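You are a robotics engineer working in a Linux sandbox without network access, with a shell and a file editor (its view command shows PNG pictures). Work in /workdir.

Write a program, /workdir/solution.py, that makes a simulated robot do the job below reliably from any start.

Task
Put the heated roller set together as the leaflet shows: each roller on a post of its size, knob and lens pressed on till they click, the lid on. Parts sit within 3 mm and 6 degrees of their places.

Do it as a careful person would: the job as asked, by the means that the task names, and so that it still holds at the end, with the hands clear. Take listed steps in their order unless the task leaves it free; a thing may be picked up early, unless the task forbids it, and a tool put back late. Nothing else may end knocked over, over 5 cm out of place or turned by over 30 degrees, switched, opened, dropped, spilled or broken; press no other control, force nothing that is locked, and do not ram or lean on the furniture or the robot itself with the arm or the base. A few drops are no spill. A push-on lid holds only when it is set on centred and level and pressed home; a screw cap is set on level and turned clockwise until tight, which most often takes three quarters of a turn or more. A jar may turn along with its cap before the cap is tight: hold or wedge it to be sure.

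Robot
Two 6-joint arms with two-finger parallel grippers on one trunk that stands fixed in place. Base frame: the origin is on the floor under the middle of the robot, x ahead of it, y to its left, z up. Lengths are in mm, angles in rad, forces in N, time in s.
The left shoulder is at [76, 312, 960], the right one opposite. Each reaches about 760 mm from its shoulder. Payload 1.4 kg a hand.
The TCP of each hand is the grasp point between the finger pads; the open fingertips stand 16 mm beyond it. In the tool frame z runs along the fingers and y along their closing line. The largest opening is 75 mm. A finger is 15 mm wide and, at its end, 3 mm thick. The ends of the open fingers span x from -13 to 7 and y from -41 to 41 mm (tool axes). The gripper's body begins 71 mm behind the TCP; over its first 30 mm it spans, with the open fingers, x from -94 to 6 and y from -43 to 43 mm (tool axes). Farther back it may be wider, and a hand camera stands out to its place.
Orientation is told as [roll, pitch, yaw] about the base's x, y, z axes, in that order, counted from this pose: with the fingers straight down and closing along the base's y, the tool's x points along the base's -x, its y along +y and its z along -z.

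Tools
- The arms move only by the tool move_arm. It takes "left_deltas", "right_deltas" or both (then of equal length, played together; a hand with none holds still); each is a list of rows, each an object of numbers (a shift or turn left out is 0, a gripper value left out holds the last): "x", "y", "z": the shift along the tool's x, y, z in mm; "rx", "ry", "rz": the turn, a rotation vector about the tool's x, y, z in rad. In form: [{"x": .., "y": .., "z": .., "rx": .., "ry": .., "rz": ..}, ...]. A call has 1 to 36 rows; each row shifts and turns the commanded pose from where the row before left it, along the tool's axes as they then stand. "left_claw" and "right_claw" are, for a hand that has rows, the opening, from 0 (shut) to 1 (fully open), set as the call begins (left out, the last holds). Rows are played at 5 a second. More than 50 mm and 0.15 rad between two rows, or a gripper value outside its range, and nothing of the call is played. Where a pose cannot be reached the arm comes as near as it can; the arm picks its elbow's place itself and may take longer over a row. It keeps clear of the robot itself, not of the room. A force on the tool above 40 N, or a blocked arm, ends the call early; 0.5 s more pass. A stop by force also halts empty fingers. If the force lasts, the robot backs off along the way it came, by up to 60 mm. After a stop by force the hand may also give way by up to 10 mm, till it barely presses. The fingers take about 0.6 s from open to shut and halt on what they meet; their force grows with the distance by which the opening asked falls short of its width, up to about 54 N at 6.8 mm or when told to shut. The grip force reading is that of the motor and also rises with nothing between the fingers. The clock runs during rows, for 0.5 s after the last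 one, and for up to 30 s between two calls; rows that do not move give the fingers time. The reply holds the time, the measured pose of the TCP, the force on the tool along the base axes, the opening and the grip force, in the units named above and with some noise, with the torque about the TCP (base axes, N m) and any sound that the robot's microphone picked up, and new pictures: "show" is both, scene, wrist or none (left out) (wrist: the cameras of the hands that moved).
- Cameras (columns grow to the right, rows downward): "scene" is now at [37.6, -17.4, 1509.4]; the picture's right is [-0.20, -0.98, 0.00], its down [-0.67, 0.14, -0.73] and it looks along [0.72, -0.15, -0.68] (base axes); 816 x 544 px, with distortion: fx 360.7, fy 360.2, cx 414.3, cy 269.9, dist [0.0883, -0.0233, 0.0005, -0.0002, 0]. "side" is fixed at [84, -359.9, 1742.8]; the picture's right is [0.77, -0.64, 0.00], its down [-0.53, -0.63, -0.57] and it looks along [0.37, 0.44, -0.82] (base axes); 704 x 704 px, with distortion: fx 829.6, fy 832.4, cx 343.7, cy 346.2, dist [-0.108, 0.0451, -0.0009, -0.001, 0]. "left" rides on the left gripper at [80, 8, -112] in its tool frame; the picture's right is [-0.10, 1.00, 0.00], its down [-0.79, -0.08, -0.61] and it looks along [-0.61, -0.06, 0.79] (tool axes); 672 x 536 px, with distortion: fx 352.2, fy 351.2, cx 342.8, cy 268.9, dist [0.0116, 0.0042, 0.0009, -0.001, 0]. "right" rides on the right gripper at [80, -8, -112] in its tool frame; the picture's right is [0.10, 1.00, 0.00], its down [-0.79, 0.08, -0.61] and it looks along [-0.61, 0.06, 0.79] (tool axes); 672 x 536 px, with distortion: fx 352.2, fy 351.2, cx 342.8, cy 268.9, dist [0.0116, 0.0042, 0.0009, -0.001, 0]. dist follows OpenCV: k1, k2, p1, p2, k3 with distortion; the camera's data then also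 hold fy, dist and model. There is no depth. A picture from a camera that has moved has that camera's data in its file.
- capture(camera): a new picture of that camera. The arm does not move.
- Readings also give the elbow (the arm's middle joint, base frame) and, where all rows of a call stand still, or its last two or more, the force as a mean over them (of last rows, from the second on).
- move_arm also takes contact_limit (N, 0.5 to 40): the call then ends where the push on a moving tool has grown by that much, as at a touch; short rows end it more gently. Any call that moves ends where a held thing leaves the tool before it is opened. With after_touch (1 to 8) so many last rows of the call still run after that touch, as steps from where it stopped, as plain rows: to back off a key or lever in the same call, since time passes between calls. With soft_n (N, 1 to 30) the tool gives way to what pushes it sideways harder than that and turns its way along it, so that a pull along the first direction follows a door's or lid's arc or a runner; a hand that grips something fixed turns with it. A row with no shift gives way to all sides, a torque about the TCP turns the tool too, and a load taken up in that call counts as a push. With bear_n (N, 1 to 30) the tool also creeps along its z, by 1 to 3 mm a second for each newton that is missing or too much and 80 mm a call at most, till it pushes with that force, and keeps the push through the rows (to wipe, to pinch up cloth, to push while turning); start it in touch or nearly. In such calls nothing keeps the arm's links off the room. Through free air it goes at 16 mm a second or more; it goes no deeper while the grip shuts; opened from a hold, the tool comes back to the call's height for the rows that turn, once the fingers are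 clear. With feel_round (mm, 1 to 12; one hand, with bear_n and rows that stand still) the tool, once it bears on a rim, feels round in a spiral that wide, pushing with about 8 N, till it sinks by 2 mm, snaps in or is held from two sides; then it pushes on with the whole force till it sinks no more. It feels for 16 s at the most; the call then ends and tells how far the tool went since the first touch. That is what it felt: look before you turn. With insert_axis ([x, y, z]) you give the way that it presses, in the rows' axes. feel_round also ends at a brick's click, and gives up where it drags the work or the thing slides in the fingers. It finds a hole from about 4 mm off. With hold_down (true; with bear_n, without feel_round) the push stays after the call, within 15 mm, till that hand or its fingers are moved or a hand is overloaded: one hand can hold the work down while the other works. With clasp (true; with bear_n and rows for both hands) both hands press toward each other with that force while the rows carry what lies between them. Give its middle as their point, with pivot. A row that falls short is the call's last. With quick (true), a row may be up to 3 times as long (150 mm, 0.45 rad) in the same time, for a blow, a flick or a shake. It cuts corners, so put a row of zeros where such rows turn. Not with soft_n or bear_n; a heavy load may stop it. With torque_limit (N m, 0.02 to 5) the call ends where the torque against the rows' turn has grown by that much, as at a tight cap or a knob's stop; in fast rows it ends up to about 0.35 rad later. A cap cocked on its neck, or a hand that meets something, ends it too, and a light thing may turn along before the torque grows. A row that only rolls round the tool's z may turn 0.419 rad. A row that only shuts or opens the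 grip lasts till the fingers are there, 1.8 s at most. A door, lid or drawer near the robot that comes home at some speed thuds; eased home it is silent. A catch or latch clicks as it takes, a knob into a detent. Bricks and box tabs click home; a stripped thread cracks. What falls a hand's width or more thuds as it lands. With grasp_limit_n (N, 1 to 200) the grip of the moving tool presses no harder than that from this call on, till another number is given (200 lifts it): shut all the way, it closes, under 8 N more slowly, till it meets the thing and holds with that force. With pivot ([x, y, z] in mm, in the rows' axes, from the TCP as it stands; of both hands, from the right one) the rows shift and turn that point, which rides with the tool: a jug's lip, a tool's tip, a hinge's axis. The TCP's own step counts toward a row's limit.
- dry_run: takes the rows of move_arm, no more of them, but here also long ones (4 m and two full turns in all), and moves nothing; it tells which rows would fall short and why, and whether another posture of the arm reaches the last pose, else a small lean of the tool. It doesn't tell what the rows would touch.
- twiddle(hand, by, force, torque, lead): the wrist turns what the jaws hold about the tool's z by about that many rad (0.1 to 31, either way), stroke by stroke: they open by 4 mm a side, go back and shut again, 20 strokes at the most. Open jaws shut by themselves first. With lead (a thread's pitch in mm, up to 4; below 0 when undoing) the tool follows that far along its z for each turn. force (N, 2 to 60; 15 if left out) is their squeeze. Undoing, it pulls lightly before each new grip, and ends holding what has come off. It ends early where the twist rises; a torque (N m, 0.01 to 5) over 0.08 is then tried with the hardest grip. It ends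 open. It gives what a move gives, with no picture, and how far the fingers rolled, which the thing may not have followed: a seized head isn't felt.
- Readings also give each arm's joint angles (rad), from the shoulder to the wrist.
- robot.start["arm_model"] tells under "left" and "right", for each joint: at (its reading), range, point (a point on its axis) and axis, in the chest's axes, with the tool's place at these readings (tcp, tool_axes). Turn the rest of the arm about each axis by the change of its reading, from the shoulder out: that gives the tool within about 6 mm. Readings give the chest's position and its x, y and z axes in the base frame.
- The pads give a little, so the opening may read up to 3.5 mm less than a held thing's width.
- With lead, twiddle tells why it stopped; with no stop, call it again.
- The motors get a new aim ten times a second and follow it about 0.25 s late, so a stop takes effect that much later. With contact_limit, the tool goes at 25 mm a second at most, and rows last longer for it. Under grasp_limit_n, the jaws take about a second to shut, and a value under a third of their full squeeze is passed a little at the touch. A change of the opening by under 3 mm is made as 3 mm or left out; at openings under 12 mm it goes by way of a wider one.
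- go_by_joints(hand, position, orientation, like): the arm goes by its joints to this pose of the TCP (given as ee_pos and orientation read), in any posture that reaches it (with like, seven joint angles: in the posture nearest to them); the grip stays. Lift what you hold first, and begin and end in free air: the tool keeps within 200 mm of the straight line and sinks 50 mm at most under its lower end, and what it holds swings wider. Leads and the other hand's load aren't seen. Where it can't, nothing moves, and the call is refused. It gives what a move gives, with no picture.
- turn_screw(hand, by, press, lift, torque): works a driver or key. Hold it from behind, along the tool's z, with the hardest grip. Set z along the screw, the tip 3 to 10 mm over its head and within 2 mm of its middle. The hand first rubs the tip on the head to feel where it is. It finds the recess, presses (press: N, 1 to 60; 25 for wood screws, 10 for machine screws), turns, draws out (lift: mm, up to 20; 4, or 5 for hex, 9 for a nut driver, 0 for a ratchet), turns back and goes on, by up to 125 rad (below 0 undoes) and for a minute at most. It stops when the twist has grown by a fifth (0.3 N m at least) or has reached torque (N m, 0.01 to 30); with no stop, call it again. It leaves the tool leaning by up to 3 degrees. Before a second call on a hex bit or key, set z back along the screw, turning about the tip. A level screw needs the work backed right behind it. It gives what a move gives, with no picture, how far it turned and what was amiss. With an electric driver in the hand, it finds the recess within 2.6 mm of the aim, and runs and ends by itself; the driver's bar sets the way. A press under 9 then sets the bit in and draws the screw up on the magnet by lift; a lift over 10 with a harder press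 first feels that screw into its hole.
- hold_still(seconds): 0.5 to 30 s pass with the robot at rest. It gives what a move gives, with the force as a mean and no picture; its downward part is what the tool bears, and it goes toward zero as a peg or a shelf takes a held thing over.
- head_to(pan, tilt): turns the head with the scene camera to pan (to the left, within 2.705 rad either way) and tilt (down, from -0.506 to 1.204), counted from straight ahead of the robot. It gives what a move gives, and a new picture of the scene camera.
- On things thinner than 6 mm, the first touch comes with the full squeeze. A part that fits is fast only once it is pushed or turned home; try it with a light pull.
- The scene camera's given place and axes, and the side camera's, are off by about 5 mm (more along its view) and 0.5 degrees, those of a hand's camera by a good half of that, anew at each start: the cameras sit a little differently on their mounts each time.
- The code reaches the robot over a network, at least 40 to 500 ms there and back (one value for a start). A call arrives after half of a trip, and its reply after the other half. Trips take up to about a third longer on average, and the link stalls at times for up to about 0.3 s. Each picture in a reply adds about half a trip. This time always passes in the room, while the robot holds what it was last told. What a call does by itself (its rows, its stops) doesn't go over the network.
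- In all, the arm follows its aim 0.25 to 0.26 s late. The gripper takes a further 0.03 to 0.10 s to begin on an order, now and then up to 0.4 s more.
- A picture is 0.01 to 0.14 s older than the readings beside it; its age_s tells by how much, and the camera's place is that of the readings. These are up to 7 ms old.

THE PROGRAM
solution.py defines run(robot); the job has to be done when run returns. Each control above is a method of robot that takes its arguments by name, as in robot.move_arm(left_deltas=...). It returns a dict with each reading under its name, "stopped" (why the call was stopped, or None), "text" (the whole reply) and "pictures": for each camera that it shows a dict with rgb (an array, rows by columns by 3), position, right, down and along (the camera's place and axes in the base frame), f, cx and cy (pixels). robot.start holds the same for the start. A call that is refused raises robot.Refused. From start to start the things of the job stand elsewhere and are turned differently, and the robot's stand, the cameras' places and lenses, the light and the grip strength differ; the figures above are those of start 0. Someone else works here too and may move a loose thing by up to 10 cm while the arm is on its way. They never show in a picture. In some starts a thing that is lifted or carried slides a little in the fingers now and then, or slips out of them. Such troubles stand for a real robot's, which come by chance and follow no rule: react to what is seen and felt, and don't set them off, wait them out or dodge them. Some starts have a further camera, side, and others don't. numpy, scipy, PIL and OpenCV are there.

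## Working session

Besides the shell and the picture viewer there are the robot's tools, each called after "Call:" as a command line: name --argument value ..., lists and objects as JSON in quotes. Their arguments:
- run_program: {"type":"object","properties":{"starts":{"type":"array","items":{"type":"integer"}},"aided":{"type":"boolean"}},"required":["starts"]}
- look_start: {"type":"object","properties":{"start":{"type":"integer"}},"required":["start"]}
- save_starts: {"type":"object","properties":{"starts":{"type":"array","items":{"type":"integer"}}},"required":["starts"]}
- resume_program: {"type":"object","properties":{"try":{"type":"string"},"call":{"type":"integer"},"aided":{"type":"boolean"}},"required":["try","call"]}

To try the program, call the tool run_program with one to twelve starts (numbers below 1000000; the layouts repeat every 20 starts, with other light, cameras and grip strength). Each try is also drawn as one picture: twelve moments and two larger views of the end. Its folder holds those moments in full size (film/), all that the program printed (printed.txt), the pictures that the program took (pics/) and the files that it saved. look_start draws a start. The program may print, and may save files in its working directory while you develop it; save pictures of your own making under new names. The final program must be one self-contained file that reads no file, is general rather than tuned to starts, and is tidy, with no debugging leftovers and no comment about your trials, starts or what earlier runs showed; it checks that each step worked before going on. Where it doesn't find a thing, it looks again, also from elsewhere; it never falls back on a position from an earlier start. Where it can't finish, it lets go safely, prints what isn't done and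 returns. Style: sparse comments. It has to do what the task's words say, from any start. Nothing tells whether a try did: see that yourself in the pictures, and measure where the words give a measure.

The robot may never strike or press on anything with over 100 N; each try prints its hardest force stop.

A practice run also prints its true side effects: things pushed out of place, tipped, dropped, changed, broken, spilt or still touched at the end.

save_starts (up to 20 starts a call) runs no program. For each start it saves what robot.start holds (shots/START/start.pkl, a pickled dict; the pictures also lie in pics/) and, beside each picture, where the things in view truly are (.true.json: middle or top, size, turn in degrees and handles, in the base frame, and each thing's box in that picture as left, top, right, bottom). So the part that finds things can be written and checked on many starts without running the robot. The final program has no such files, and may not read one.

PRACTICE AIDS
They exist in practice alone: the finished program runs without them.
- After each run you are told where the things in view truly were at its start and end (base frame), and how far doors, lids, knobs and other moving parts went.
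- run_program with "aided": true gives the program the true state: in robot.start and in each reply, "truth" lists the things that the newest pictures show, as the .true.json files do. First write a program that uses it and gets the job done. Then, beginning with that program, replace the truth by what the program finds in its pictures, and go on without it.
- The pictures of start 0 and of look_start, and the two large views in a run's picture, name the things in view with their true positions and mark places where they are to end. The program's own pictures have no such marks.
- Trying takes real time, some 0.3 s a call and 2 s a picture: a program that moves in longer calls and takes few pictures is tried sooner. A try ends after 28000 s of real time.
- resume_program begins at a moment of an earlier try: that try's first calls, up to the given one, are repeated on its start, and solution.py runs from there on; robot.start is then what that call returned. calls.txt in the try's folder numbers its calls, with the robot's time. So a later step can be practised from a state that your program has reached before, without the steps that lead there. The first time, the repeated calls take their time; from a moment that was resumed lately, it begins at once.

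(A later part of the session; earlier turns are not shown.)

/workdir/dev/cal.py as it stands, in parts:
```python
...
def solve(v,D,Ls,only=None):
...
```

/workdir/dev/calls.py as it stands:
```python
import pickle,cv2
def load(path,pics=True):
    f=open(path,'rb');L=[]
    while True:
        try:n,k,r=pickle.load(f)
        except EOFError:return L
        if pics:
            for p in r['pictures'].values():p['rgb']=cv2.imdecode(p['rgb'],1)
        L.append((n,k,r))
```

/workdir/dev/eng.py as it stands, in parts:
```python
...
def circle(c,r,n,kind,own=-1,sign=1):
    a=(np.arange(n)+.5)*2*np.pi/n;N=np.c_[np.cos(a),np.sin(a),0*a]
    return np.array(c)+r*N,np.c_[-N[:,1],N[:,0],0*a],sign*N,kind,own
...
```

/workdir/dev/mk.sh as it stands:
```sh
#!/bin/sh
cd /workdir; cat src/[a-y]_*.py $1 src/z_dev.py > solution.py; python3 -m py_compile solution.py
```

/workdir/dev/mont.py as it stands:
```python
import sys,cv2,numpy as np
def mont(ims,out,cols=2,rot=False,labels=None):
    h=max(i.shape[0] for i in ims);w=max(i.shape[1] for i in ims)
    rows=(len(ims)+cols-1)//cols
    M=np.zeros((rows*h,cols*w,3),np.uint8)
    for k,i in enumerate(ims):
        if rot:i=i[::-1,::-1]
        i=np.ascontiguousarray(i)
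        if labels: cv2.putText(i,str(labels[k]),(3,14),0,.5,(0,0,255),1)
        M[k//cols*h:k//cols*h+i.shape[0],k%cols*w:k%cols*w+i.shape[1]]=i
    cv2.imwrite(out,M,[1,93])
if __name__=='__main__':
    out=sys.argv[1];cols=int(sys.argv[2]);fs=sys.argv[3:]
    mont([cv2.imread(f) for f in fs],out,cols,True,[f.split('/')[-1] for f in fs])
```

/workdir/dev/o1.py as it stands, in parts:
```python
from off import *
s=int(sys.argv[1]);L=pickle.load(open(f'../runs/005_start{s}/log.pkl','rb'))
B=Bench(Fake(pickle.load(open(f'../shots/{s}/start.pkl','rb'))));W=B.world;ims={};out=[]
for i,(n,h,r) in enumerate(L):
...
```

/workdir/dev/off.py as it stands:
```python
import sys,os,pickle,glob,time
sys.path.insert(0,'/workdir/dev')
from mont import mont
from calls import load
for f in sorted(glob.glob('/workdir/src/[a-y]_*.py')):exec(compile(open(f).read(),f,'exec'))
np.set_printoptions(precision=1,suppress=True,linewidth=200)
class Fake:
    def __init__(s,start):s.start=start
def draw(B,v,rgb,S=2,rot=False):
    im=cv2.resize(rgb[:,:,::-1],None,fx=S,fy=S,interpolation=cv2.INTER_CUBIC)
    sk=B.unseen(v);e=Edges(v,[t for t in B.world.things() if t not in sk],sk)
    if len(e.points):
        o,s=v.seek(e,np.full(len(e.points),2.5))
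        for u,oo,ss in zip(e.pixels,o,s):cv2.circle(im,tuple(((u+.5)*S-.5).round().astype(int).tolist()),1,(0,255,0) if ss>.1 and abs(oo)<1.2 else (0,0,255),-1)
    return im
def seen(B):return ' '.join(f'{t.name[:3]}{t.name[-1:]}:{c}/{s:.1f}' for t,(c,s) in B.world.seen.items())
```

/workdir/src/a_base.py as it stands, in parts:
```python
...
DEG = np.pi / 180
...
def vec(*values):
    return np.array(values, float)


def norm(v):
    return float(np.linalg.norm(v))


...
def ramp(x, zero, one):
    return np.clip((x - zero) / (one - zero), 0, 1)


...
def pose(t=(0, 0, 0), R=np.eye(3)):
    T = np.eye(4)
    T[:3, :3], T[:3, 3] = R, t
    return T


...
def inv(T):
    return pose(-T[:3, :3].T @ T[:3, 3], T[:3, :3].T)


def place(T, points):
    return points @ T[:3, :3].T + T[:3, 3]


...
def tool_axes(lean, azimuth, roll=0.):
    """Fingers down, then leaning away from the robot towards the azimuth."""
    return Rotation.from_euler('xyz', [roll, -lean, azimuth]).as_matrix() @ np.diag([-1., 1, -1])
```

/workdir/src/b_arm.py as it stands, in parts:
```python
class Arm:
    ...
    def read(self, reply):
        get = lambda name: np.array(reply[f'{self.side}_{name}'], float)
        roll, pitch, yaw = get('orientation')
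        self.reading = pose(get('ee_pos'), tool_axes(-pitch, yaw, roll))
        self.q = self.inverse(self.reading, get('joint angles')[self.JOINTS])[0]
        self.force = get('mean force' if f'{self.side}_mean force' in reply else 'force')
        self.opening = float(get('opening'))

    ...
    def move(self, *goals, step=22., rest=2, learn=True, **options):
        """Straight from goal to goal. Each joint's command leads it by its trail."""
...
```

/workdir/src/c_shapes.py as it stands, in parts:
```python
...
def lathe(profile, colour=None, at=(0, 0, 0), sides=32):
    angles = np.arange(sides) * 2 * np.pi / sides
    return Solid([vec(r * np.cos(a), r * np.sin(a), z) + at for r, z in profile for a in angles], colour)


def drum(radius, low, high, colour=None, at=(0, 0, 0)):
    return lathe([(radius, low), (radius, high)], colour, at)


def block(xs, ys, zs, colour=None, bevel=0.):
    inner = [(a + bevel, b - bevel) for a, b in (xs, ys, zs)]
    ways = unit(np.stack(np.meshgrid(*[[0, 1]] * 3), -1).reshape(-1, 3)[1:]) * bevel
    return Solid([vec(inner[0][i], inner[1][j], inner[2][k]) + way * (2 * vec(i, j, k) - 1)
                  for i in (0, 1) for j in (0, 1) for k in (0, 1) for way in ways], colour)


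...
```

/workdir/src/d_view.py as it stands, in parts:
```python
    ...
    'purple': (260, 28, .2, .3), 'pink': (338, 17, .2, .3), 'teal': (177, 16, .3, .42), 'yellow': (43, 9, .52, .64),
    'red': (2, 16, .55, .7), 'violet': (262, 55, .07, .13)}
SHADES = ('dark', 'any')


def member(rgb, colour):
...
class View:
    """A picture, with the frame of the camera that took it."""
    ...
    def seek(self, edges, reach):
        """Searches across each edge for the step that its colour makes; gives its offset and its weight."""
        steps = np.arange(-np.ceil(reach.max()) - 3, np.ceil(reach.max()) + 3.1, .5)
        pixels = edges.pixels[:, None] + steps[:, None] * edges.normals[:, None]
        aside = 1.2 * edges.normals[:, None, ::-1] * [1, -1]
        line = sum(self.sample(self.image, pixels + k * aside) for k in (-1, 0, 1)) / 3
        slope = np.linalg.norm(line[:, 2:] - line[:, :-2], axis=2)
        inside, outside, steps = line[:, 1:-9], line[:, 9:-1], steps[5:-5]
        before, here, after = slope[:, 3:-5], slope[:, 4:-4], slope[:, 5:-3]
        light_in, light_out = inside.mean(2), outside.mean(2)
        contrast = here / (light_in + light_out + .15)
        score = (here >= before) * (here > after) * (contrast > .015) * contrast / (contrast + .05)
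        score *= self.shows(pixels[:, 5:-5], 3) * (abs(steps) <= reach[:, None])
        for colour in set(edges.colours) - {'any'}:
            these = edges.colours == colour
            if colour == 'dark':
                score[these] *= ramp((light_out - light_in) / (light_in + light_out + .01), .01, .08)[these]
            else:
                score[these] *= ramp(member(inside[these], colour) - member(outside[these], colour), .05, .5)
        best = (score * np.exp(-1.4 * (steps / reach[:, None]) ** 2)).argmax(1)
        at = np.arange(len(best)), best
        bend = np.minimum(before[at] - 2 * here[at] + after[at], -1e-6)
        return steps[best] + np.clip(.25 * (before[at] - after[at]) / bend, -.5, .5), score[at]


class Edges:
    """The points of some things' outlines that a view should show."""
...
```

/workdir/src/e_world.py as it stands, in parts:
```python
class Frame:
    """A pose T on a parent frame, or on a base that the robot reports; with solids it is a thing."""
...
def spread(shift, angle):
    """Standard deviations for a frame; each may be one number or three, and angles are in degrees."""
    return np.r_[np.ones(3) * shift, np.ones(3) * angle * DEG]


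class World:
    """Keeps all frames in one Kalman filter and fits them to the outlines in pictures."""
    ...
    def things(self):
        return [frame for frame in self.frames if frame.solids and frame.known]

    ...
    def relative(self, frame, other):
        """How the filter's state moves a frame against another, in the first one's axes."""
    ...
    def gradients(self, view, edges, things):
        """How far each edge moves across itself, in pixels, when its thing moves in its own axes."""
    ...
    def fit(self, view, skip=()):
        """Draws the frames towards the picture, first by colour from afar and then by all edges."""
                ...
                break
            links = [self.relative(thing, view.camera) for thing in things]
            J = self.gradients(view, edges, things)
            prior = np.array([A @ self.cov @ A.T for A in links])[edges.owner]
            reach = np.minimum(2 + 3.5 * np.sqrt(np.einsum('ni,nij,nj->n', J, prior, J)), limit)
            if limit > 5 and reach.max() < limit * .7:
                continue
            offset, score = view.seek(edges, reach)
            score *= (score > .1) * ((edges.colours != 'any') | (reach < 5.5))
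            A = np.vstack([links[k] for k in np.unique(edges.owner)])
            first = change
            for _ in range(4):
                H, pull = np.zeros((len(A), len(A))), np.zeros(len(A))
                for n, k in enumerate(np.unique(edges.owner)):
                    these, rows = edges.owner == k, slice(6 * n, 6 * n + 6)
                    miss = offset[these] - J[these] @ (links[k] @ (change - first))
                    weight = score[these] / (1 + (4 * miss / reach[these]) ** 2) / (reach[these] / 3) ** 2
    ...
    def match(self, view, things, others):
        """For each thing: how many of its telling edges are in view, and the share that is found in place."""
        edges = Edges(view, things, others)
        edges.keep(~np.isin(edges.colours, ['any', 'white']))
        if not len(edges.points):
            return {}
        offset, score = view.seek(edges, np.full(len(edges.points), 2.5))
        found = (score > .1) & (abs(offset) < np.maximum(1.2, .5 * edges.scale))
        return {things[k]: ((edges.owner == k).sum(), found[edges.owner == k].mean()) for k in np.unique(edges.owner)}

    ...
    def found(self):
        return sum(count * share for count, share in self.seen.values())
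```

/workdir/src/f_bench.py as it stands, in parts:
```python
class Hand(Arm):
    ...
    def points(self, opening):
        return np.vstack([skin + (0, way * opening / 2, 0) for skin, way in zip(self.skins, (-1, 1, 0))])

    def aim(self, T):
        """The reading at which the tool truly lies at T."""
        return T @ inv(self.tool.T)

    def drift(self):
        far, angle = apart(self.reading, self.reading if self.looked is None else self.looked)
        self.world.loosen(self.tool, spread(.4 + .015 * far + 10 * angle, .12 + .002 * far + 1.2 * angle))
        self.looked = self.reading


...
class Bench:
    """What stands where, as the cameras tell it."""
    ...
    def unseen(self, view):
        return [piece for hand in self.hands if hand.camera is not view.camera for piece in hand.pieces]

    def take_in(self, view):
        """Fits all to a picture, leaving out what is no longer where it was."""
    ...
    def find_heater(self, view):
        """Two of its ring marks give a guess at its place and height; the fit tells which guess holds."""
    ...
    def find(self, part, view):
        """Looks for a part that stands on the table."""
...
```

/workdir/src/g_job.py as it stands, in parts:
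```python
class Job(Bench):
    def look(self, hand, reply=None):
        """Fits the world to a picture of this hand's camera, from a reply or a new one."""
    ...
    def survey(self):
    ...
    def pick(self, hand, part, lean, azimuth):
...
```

View /workdir/runs/009_start3/film.png

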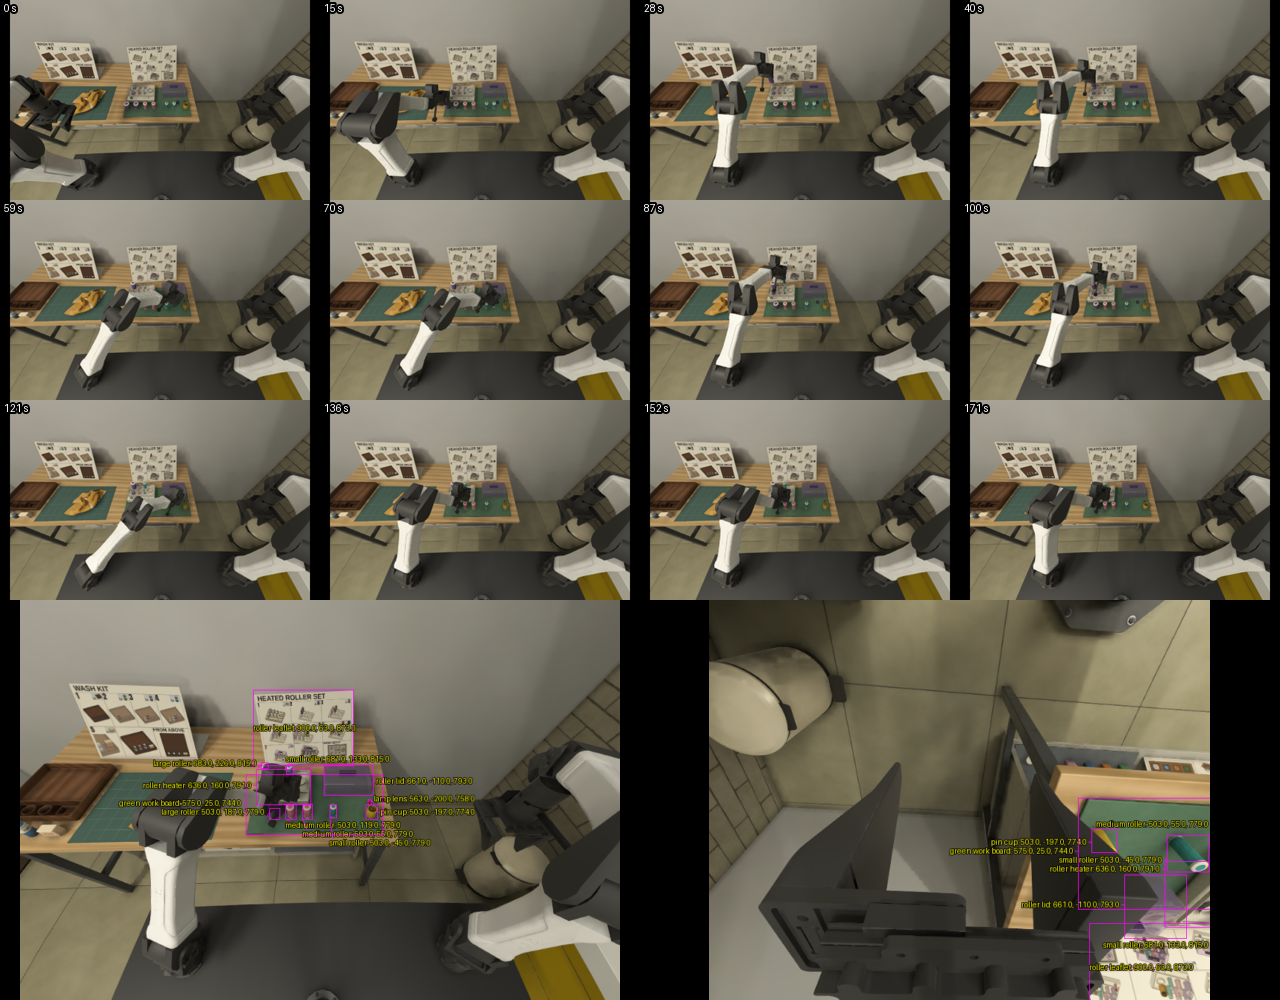

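```bash
cd /workdir; cat > dev/t4.py <<'E'
def run(robot):
    J=Job(robot);J.survey();L,R=J.hands
    part=J.parts[5]
    J.pick(L,part,45*DEG,-35*DEG)
    L.move(L.aim(pose([440,60,960],tool_axes(45*DEG,-10*DEG))))
    R.move(pose([380,-200,980],tool_axes(50*DEG,50*DEG)),pose([400,-90,950],tool_axes(55*DEG,90*DEG)))
    J.look(R)
    L.move(L.aim(pose([440,60,1010],tool_axes(60*DEG,-10*DEG))))
    J.look(R)
    L.move(L.aim(pose([430,10,1010],tool_axes(85*DEG,-70*DEG))))
    J.look(R)
    R.move(pose([400,-70,930],tool_axes(75*DEG,90*DEG)))
    J.look(R)
    L.move(L.aim(pose([440,60,960],tool_axes(45*DEG,-10*DEG))))
E
dev/mk.sh dev/t4.py
```

```text
(no output)
```

Call:
run_program --starts '[0]' --aided true

```text
start 0: the program ran to its end; ended at 59 s after 18 calls; force stops 0; side effects: hr small1 is still touched; picture: runs/010_start0/film.png
truly, at the start (base frame, mm): large roller middle [503.0, 257.0, 779.0], turned 180.0 degrees; large roller middle [503.0, 187.0, 779.0], turned 180.0 degrees; medium roller middle [503.0, 119.0, 779.0], turned 180.0 degrees; medium roller middle [503.0, 55.0, 779.0], turned 180.0 degrees; small roller middle [503.0, -45.0, 779.0], turned 180.0 degrees; small roller middle [503.0, -103.0, 779.0], turned 180.0 degrees; pin cup middle [503.0, -197.0, 774.0], turned 180.0 degrees; roller lid middle [661.0, -110.0, 793.0], turned -90.0 degrees; heat knob middle [553.0, -140.0, 757.0], turned 180.0 degrees; lamp lens middle [563.0, -200.0, 758.0], turned 180.0 degrees; hair towel middle [576.0, 576.0, 763.0], its own corners [[556.0, 567.0, 745.0], [682.0, 479.0, 748.0], [667.0, 660.0, 745.0], [465.0, 712.0, 745.0]], 33% lying open
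truly, at the end (base frame, mm): large roller middle [503.0, 257.0, 779.0], turned 180.0 degrees; large roller middle [503.0, 187.0, 779.0], turned 180.0 degrees; medium roller middle [503.0, 119.0, 779.0], turned 180.0 degrees; medium roller middle [503.0, 55.0, 779.0], turned 180.0 degrees; small roller middle [503.0, -45.0, 779.0], turned 180.0 degrees; small roller middle [435.0, 54.0, 942.0], turned -155.0 degrees; pin cup middle [503.0, -197.0, 774.0], turned 180.0 degrees; roller lid middle [661.0, -110.0, 793.0], turned -90.0 degrees; heat knob middle [553.0, -140.0, 757.0], turned 180.0 degrees; lamp lens middle [563.0, -200.0, 758.0], turned 180.0 degrees; green work board middle [575.0, 25.0, 744.0], turned -90.0 degrees; roller heater middle [638.0, 160.0, 791.0], turned -90.0 degrees
found [('large roller', array([504.3, 189. , 743.7])), ('large roller', array([502.7, 259.2, 743.6])), ('medium roller', array([507.6,  56.3, 743.5])), ('medium roller', array([505.8, 120.5, 743.6])), ('small roller', array([509.6, -45.2, 743.5])), ('small roller', array([ 510.9, -103.9,  743.5])), ('pin cup', array([ 513. , -199.4,  743.8])), ('lens', array([ 571.8, -199.4,  743.7])), ('knob', array([ 560.8, -139.7,  743.6])), ('lid', array([ 669.5, -105.9,  743.2]))] [639.1 164.3 743.6]
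    look #2 l [0.4 7.4 5.8] [-0.5 -0.9  1. ] sma:88/1.0 sma:109/0.8 pin:69/0.9 len:24/0.9 kno:10/0.8 lid:201/0.8
    look #4 l [-0.2  8.   5.3] [-0.4 -0.8  1. ] sma:141/0.8 sma:117/0.6 pin:72/0.8 len:20/0.9 lid:176/0.9
  grasp miss [-0.7  1.1 -2.2] [-0.1  0.1 -0.1]
  grasp miss [-0.9  1.6 -2.1] [-0.2  0.2 -0.1]
  grasp miss [-0.7  0.7 -1.2] [-0.1  0.2 -0.1]
  opening 22.8 [0.  0.1 1.6]
    look #8 l [1.4 6.8 6.1] [-0.2 -0.7  1.1] sma:115/0.7 sma:102/0.6 pin:70/0.9 len:23/0.9 lid:184/0.9
  held [39.1  0.8 39.6] [39.4  0.4 40.1] [-39.2  -0.7 -41.4] [-40.4   0.  -40.2] [0.5 0.5 0.3 0.4 0.4 1.5] 22.8
    look #11 r [-0.4 -3.2 -3.5] [ 0.9 -2.  -1.4] hea:131/0.6 lar:37/0.5 lar:35/0.3 med:33/0.8 med:39/0.8 sma:40/0.6
    look #13 r [-0.  -3.4 -3.7] [ 1.  -2.  -1.4] hea:131/0.6 lar:37/0.4 lar:35/0.4 med:33/0.8 med:39/0.8 sma:30/0.9
    look #15 r [-0.4 -2.9 -4.7] [ 1.1 -2.1 -1.4] hea:131/0.6 lar:37/0.4 lar:35/0.4 med:33/0.8 med:39/0.8 sma:44/0.0
    look #17 r [-3.  -3.2 -6.2] [ 1.4 -1.5 -1.9] lar:10/0.0 lar:22/0.0 sma:45/0.9
```

```bash
cd /workdir/dev; python3 - <<'E'
from off import *
C=load('../runs/010_start0/calls.pkl')
mont([cv2.convertScaleAbs(C[n][2]['pictures']['right']['rgb'][:,:,::-1],alpha=1.3) for n in(11,13,15,17)],'../v/a.jpg',2,True)
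E
```

```text
(no output)
```

View /workdir/v/a.jpg

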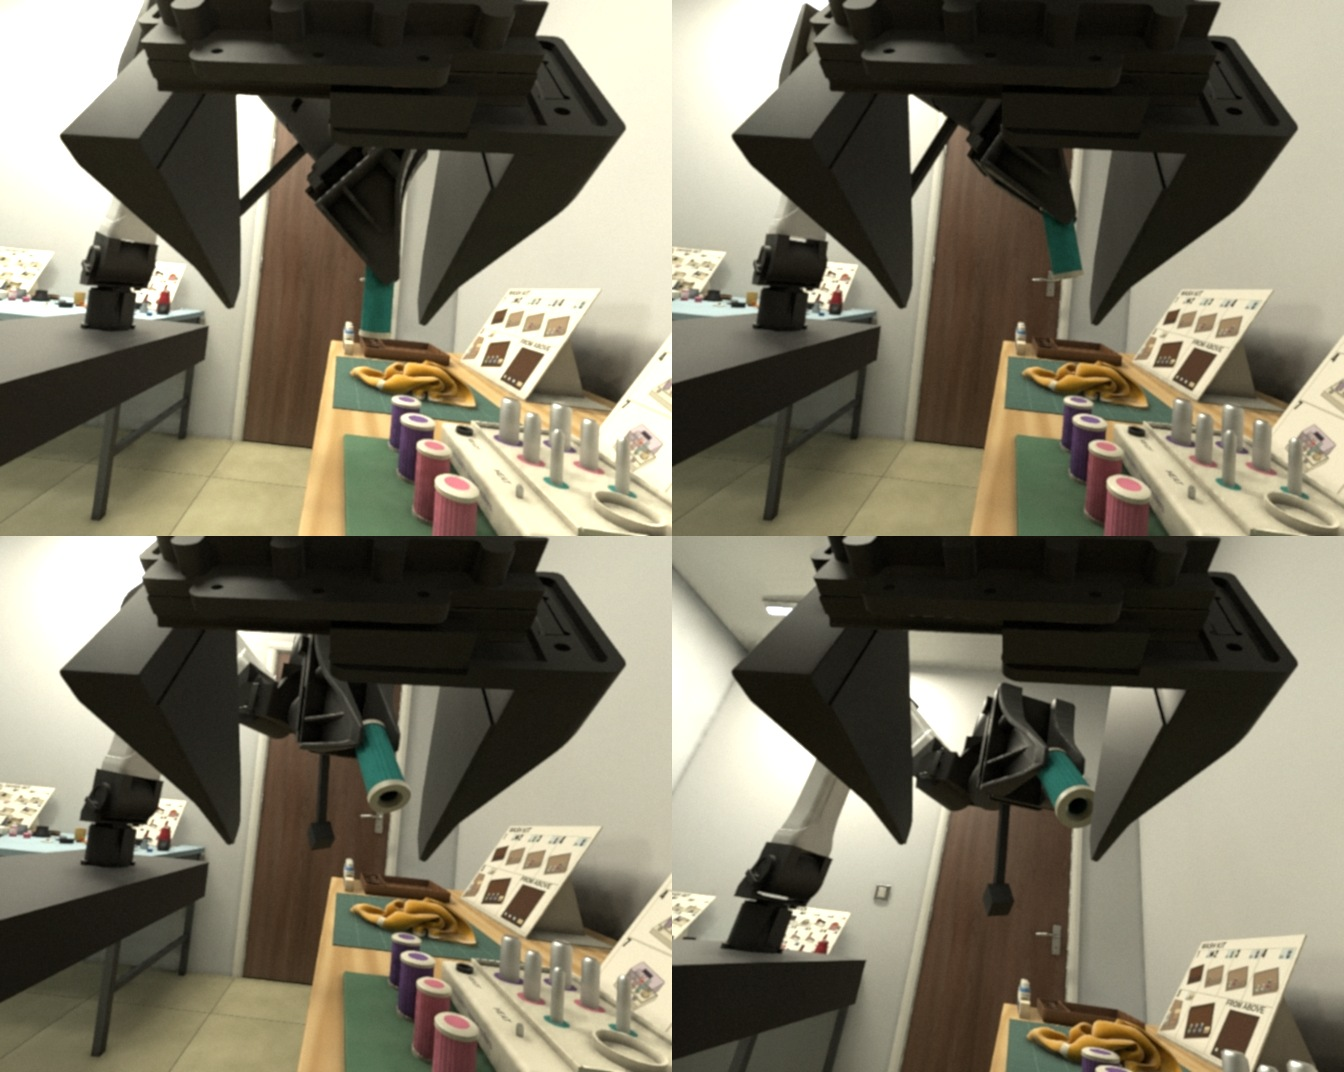

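```bash
cd /workdir/src; python3 - <<'E'
s=open('d_view.py').read()
s=s.replace("SHADES = ('dark', 'any')\n","")
s=s.replace("""            if colour == 'dark':
                score[these] *= ramp((light_out - light_in) / (light_in + light_out + .01), .01, .08)[these]
""","""            if colour in LIGHTER:
                score[these] *= ramp(LIGHTER[colour] * (light_in - light_out) / (light_in + light_out + .01), .01, .08)[these]
""")
s=s.replace("""'violet': (262, 55, .07, .13)}
""","""'violet': (262, 55, .07, .13)}
LIGHTER = {'dark': -1, 'hollow': -1, 'bright': 1}
FAINT = ['any', 'bright', 'hollow']
""")
open('d_view.py','w').write(s)
s=open('e_world.py').read()
s=s.replace("((edges.colours != 'any') | (reach < 5.5))","(~np.isin(edges.colours, FAINT) | (reach < 5.5))").replace("['any', 'white']","[*FAINT, 'white']")
open('e_world.py','w').write(s)
E
cat > ../dev/ba2.py <<'E'
from off import *
D=dict(deck=36,x0=46,x1=-14,y0=68,y1=18,y2=-26,m0=16.8,m1=13.3,m2=10.2,p0=11,p1=8,p2=5,ptop=86,pt=6,pc=3,pm=.3,
 sx=-65,sy=75,so=10.4,sh=5.8,si=8.3,kx=-65,ky=-60,kr=3,kh=10,kt=3,kc=1.5,cx=16,cy=-70,co=23.2,ci=20.6,ch=9,rx=16,ry=0,ra=62,rb=105.5,rw=2.5,rh=6.7,hx=84,hy=110,hb=5,
 f0=19,f1=15.5,f2=12.5,b0=18.2,b1=14.7,b2=11.7,d0=11.3,d1=9.2,d2=7.3,top=63,fl=58.5,fb=4,fc=1,
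 ur=19,uh=45,ub=2,uz=3,ui=16,nr=12.7,nh=18,nc=.7,l0=4,l1=7,lz1=6,lz2=13.5,l3=6.2,lz3=16.3,l4=4.2,lz4=18.5,lh=19.5,
 lx=57,ly=100,lz=74,lb=2,gx=7,gy=34,gz=90,gb=1.5,gl=74,
 fx=7,ft=16,ff=-4,fy=2.8,ff2=-32,fy2=8.2,fi=0)
if os.path.exists('ba2.pkl'):D.update(pickle.load(open('ba2.pkl','rb')))
class Raw:
    def __init__(s,c,colour=None):s.corners=np.array(c,float)
def shapes(D,raw=False):
    global Solid
    S0=Solid
    if raw:Solid=Raw
    g=type('o',(),D);z=g.deck;S={}
    h=[block((-g.hx,g.hx),(-g.hy,g.hy),(0,z),'white',g.hb),drum(g.so,0,g.sh,'black',(g.sx,g.sy,z)),lathe([(g.kr,0),(g.kr,g.kh-g.kt),(g.kr-g.kc,g.kh)],'dark',(g.kx,g.ky,z)),
       drum(g.co,g.ch-.1,g.ch,'bright',(g.cx,g.cy,z)),drum(g.ci,g.ch-.1,g.ch,'hollow',(g.cx,g.cy,z)),drum(g.co-.3,0,g.ch-.3,None,(g.cx,g.cy,z))]
    for k,c in enumerate(('purple','pink','teal')):
        for x in(g.x0,g.x1):
            p=D[f'p{k}'];h+=[drum(D[f'm{k}'],0,.1,c,(x,D[f'y{k}'],z)),lathe([(p,z),(p,g.ptop-g.pt),(p-g.pc,g.ptop)],'any',(x,D[f'y{k}'],0))]
        f=D[f'f{k}']
        S[('large','medium','small')[k]+' roller']=[drum(D[f'b{k}'],g.fb,g.fl,c),drum(D[f'd{k}'],g.top,g.top+.1,c),lathe([(f,g.fl),(f,g.top-g.fc),(f-g.fc,g.top)],'white'),drum(f,0,g.fb,'white')]
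    for w in(-1,1):
        for xs,ys in((sorted((w*g.ra,w*(g.ra-g.rw))),(-g.rb,g.rb)),((-g.ra,g.ra),sorted((w*g.rb,w*(g.rb-g.rw))))):
            h+=[block(g.rx+vec(*xs),g.ry+vec(*ys),(z+g.rh-.1,z+g.rh),'bright'),block(g.rx+vec(*xs),g.ry+vec(*ys),(z,z+g.rh-.1))]
    S['heater']=h
    S['pin cup']=[lathe([(g.ur-g.ub,0),(g.ur,g.uz),(g.ur,g.uh)],'yellow'),drum(12,45,53)]
    S['knob']=[lathe([(g.nr,0),(g.nr,g.nh-g.nc),(g.nr-g.nc,g.nh)],'violet')]
    S['lens']=[lathe([(g.l0,0),(g.l1,g.lz1),(g.l1,g.lz2),(g.l3,g.lz3),(g.l4,g.lz4),(1.5,g.lh)],'red')]
    S['lid']=[block((-g.lx,g.lx),(-g.ly,g.ly),(0,g.lz),'tint',g.lb),block((-g.gx,g.gx),(-g.gy,g.gy),(g.gl,g.gz),'dark',g.gb)]
    Solid=S0;return S
TRUE={'heater':[(638,160)],'large roller':[(503,257),(503,187)],'medium roller':[(503,119),(503,55)],'small roller':[(503,-45),(503,-103)],'pin cup':[(503,-197)],'knob':[(553,-140)],'lens':[(563,-200)],'lid':[(661,-110)]}
def views():
    if os.path.exists('views.pkl'):return pickle.load(open('views.pkl','rb'))
    V=[]
    for s in(1,3):
        L=pickle.load(open(f'../runs/005_start{s}/log.pkl','rb'));B=Bench(Fake(pickle.load(open(f'../shots/{s}/start.pkl','rb'))))
        for n,h,r in L:
            for H in B.hands:H.read(r)
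            H=getattr(B,h);H.drift();v=View(r['pictures'][h],H.camera)
            B.take_in(v) if B.heater.known else B.find_heater(v)
            for p in B.parts:
                if not p.known and B.heater.known:B.find(p,v)
            G=pose((638,160,748))@inv(B.heater.pose)
            if B.world.seen.get(B.heater,(0,0))[0]>60 or B.world.found()>280:V.append((r['pictures'][h],G@H.camera.pose,[(t.name,G@t.pose,t.parent is H.tool,t.solids if not t.name else None) for t in B.world.things() if t not in B.unseen(v)]))
    for d,ns in(('009_start3',(2,4,6,7,8,9,10,17,20,21,23,27,28,29,31,33,41)),('010_start0',(2,4,8))):
        C=load(f'../runs/{d}/calls.pkl');f=open(f'../runs/{d}/states.pkl','rb');B=Bench(Fake(C[0][2]))
        while 1:
            try:n,side,st=pickle.load(f)
            except EOFError:break
            if n not in ns:continue
            H=getattr(B,side);F=B.world.frames;G=pose((638,160,748))@inv(st[F.index(B.heater)][2]);ti=F.index(B.table)
            V.append((C[n][2]['pictures'][side],G@st[F.index(H.camera)][2],[(nm,G@T,par!=ti,fr.solids if not nm else None) for fr,(nm,kn,T,par) in zip(F,st) if fr.solids and kn and (nm or fr in H.pieces)]))
    V=[(p,T,[(n,P,fr,s and [(x.corners,None) for x in s]) for n,P,fr,s in th]) for p,T,th in V]
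    pickle.dump(V,open('views.pkl','wb'));return V
V=[]
for p,T,th in views():
    W=World();cam=Frame(W,None,T,spread(3,1));v=View(p,cam);v.rgb=p['rgb'];v.W=W
    for n,P,free,s in th:
        if n and not free:P=pose((*min(TRUE[n],key=lambda a:norm(P[:2,3]-a)),748))
        f=Frame(W,None,P,spread(2,1) if free and n else 0,[Solid(*x) for x in s] if s else [],n);f.free=free
    V.append(v)
print(len(V))
keys=[k for k in D if k not in('pm','si','ui','fx','ft','ff','fy','ff2','fy2','fi')]
for it in range(int(sys.argv[1])):
    S=shapes(D);R0=shapes(D,True);dC={n:[[] for _ in S[n]] for n in S}
    for k in keys:
        R=shapes({**D,k:D[k]+.01},True)
        for n in S:
            for i in range(len(S[n])):dC[n][i].append((R[n][i].corners-R0[n][i].corners)/.01)
    dC={n:[np.array(x) for x in dC[n]] for n in S}
    H=np.zeros((len(keys),)*2);G=np.zeros(len(keys));res={}
    for v in V:
        W=v.W
        for f in W.frames:
            if f.name:f.solids=S[f.name]
        cov=W.cov.copy();W.fit(v);W.cov=cov
        th=W.things();e=Edges(v,th);reach=np.full(len(e.points),float(sys.argv[2]));off,sc=v.seek(e,reach);J=W.gradients(v,e,th)
        ls=[(t,i) for t in th for i,s in enumerate(t.solids) if s.colour];Bm=np.zeros((len(off),len(keys)));Jx=np.zeros((len(off),len(cov)))
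        for si in np.unique(e.solids):
            t,i=ls[si];m=np.flatnonzero(e.solids==si);s=t.solids[i];P=place(inv(t.pose),e.points[m]);a,b=s.edges[:,0],s.edges[:,1]
            u=np.clip(((P[:,None]-a)*(b-a)).sum(2)/((b-a)**2).sum(1),0,1);k=np.linalg.norm(a+u[...,None]*(b-a)-P[:,None],axis=2).argmin(1);u=u[np.arange(len(m)),k]
            ia=np.linalg.norm(a[k][:,None]-s.corners,axis=2).argmin(1);ib=np.linalg.norm(b[k][:,None]-s.corners,axis=2).argmin(1)
            dP=dC[t.name][i][:,ia]*(1-u)[:,None]+dC[t.name][i][:,ib]*u[:,None];Bm[m]=(dP*J[m,:3]).sum(2).T;Jx[m]=J[m]@W.relative(t,v.camera)
            res.setdefault((t.name,i if t.name!='heater' else s.colour),[]).append(np.c_[off[m]/e.scale[m],sc[m]])
        w=sc*(sc>.1)/(1+(4*off/reach)**2)
        K=cov@np.linalg.inv(np.eye(len(cov))+Jx.T@(Jx*w[:,None])@cov);C=Jx.T@(Bm*w[:,None])
        H+=Bm.T@(Bm*w[:,None])-C.T@K@C;G+=Bm.T@(w*off)-C.T@K@(Jx.T@(w*off))
    d=np.linalg.solve(H+np.eye(len(keys))*20,G)
    for k,x in zip(keys,d):D[k]=D[k]+x
    for k in('lb','gb','hb','nc','fc'):D[k]=max(D[k],.2)
    print(it,abs(d).max(),keys[abs(d).argmax()])
print({k:round(float(x),2) for k,x in D.items()})
for k,r in res.items():
    r=np.vstack(r);g=r[:,1]>.1;print(k,len(r),g.mean().round(2),np.median(r[g,0]).round(2),np.median(abs(r[g,0])).round(2))
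pickle.dump(D,open('ba2.pkl','wb'))
def dr(v):
    im=cv2.resize(v.rgb[:,:,::-1],None,fx=2,fy=2,interpolation=cv2.INTER_CUBIC);e=Edges(v,v.W.things());o,s=v.seek(e,np.full(len(e.points),2.5))
    for u,oo,ss in zip(e.pixels,o,s):cv2.circle(im,tuple(((u+.5)*2-.5).round().astype(int).tolist()),1,(0,255,0) if ss>.1 and abs(oo)<1.2 else (0,0,255),-1)
    return im
for i,v in enumerate(V):cv2.imwrite(f'/workdir/v/ba{i:02d}.jpg',dr(v))
E
cd ../dev; time python3 ba2.py 5 4
```

```text
92
0 1.7895885681743755 lz
1 0.8580842014433693 lz
2 0.46212652596909076 lb
3 0.44346051948076703 lb
4 0.3988103232872436 lb
{'deck': 35.64, 'x0': 46.01, 'x1': -14.01, 'y0': 68.04, 'y1': 18.01, 'y2': -25.99, 'm0': 16.88, 'm1': 13.37, 'm2': 10.3, 'p0': 11.0, 'p1': 7.99, 'p2': 5.15, 'ptop': 85.45, 'pt': 4.09, 'pc': 2.97, 'pm': 0.3, 'sx': -65.06, 'sy': 75.03, 'so': 10.41, 'sh': 5.75, 'si': 8.3, 'kx': -64.94, 'ky': -60.0, 'kr': 2.9, 'kh': 9.74, 'kt': 2.45, 'kc': 0.99, 'cx': 15.98, 'cy': -69.99, 'co': 23.17, 'ci': 20.75, 'ch': 8.95, 'rx': 16.04, 'ry': 0.07, 'ra': 62.18, 'rb': 105.18, 'rw': 2.27, 'rh': 6.92, 'hx': 83.84, 'hy': 110.41, 'hb': 7.07, 'f0': 19.09, 'f1': 15.57, 'f2': 12.53, 'b0': 18.15, 'b1': 14.73, 'b2': 11.63, 'd0': 11.29, 'd1': 9.19, 'd2': 7.31, 'top': 62.73, 'fl': 57.57, 'fb': 4.16, 'fc': 1.75, 'ur': 19.01, 'uh': 44.95, 'ub': 1.85, 'uz': 2.56, 'ui': 16.0, 'nr': 12.72, 'nh': 17.94, 'nc': 1.83, 'l0': 5.75, 'l1': 6.71, 'lz1': 6.06, 'lz2': 13.64, 'l3': 6.02, 'lz3': 16.23, 'l4': 4.05, 'lz4': 18.32, 'lh': 19.38, 'lx': 55.6, 'ly': 98.94, 'lz': 70.59, 'lb': 0.2, 'gx': 7.91, 'gy': 34.63, 'gz': 89.51, 'gb': 2.57, 'gl': 71.83, 'fx': 7.0, 'ft': 16.0, 'ff': -4.0, 'fy': 2.8, 'ff2': -32.0, 'fy2': 8.2, 'fi': 0.0}
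('heater', 'white') 4770 0.91 -0.05 0.33
('heater', 'black') 1015 0.98 -0.07 0.18
('heater', 'dark') 1068 0.96 -0.02 0.15
('heater', 'bright') 21740 0.8 0.05 0.18
('heater', 'hollow') 2208 0.76 -0.15 0.31
('heater', 'purple') 2019 0.85 -0.03 0.11
('heater', 'any') 14926 0.98 -0.01 0.17
('heater', 'pink') 2195 0.93 -0.04 0.12
('heater', 'teal') 2044 0.84 -0.07 0.13
('large roller', 0) 2355 0.91 -0.01 0.14
('large roller', 1) 1649 0.87 -0.03 0.08
('large roller', 2) 2721 0.67 0.0 0.07
('large roller', 3) 1024 0.66 0.1 0.23
('medium roller', 0) 2836 0.91 0.01 0.21
('medium roller', 1) 1831 0.99 -0.04 0.09
('medium roller', 2) 2966 0.84 0.0 0.09
('medium roller', 3) 1025 0.75 0.07 0.26
('small roller', 0) 3436 0.94 -0.0 0.12
('small roller', 1) 1636 0.8 -0.06 0.12
('small roller', 2) 2500 0.81 0.01 0.11
('small roller', 3) 1244 0.63 -0.01 0.18
('pin cup', 0) 1491 0.97 0.02 0.14
('lens', 0) 551 0.97 0.0 0.27
('knob', 0) 827 0.95 0.01 0.21
('lid', 0) 8188 0.95 0.03 0.43
('lid', 1) 2808 0.99 -0.01 0.14
real	5m0.216s
user	6m23.977s
sys	0m8.684s
```

```bash
cd /workdir/dev; python3 - <<'E'
import cv2,numpy as np
a=cv2.imread('/workdir/v/ba30.jpg')[::-1,::-1][330:];b=cv2.imread('/workdir/v/ba56.jpg')[::-1,::-1][330:]
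cv2.imwrite('/workdir/v/a.jpg',np.vstack([a,b]))
E
```

```text
(no output)
```

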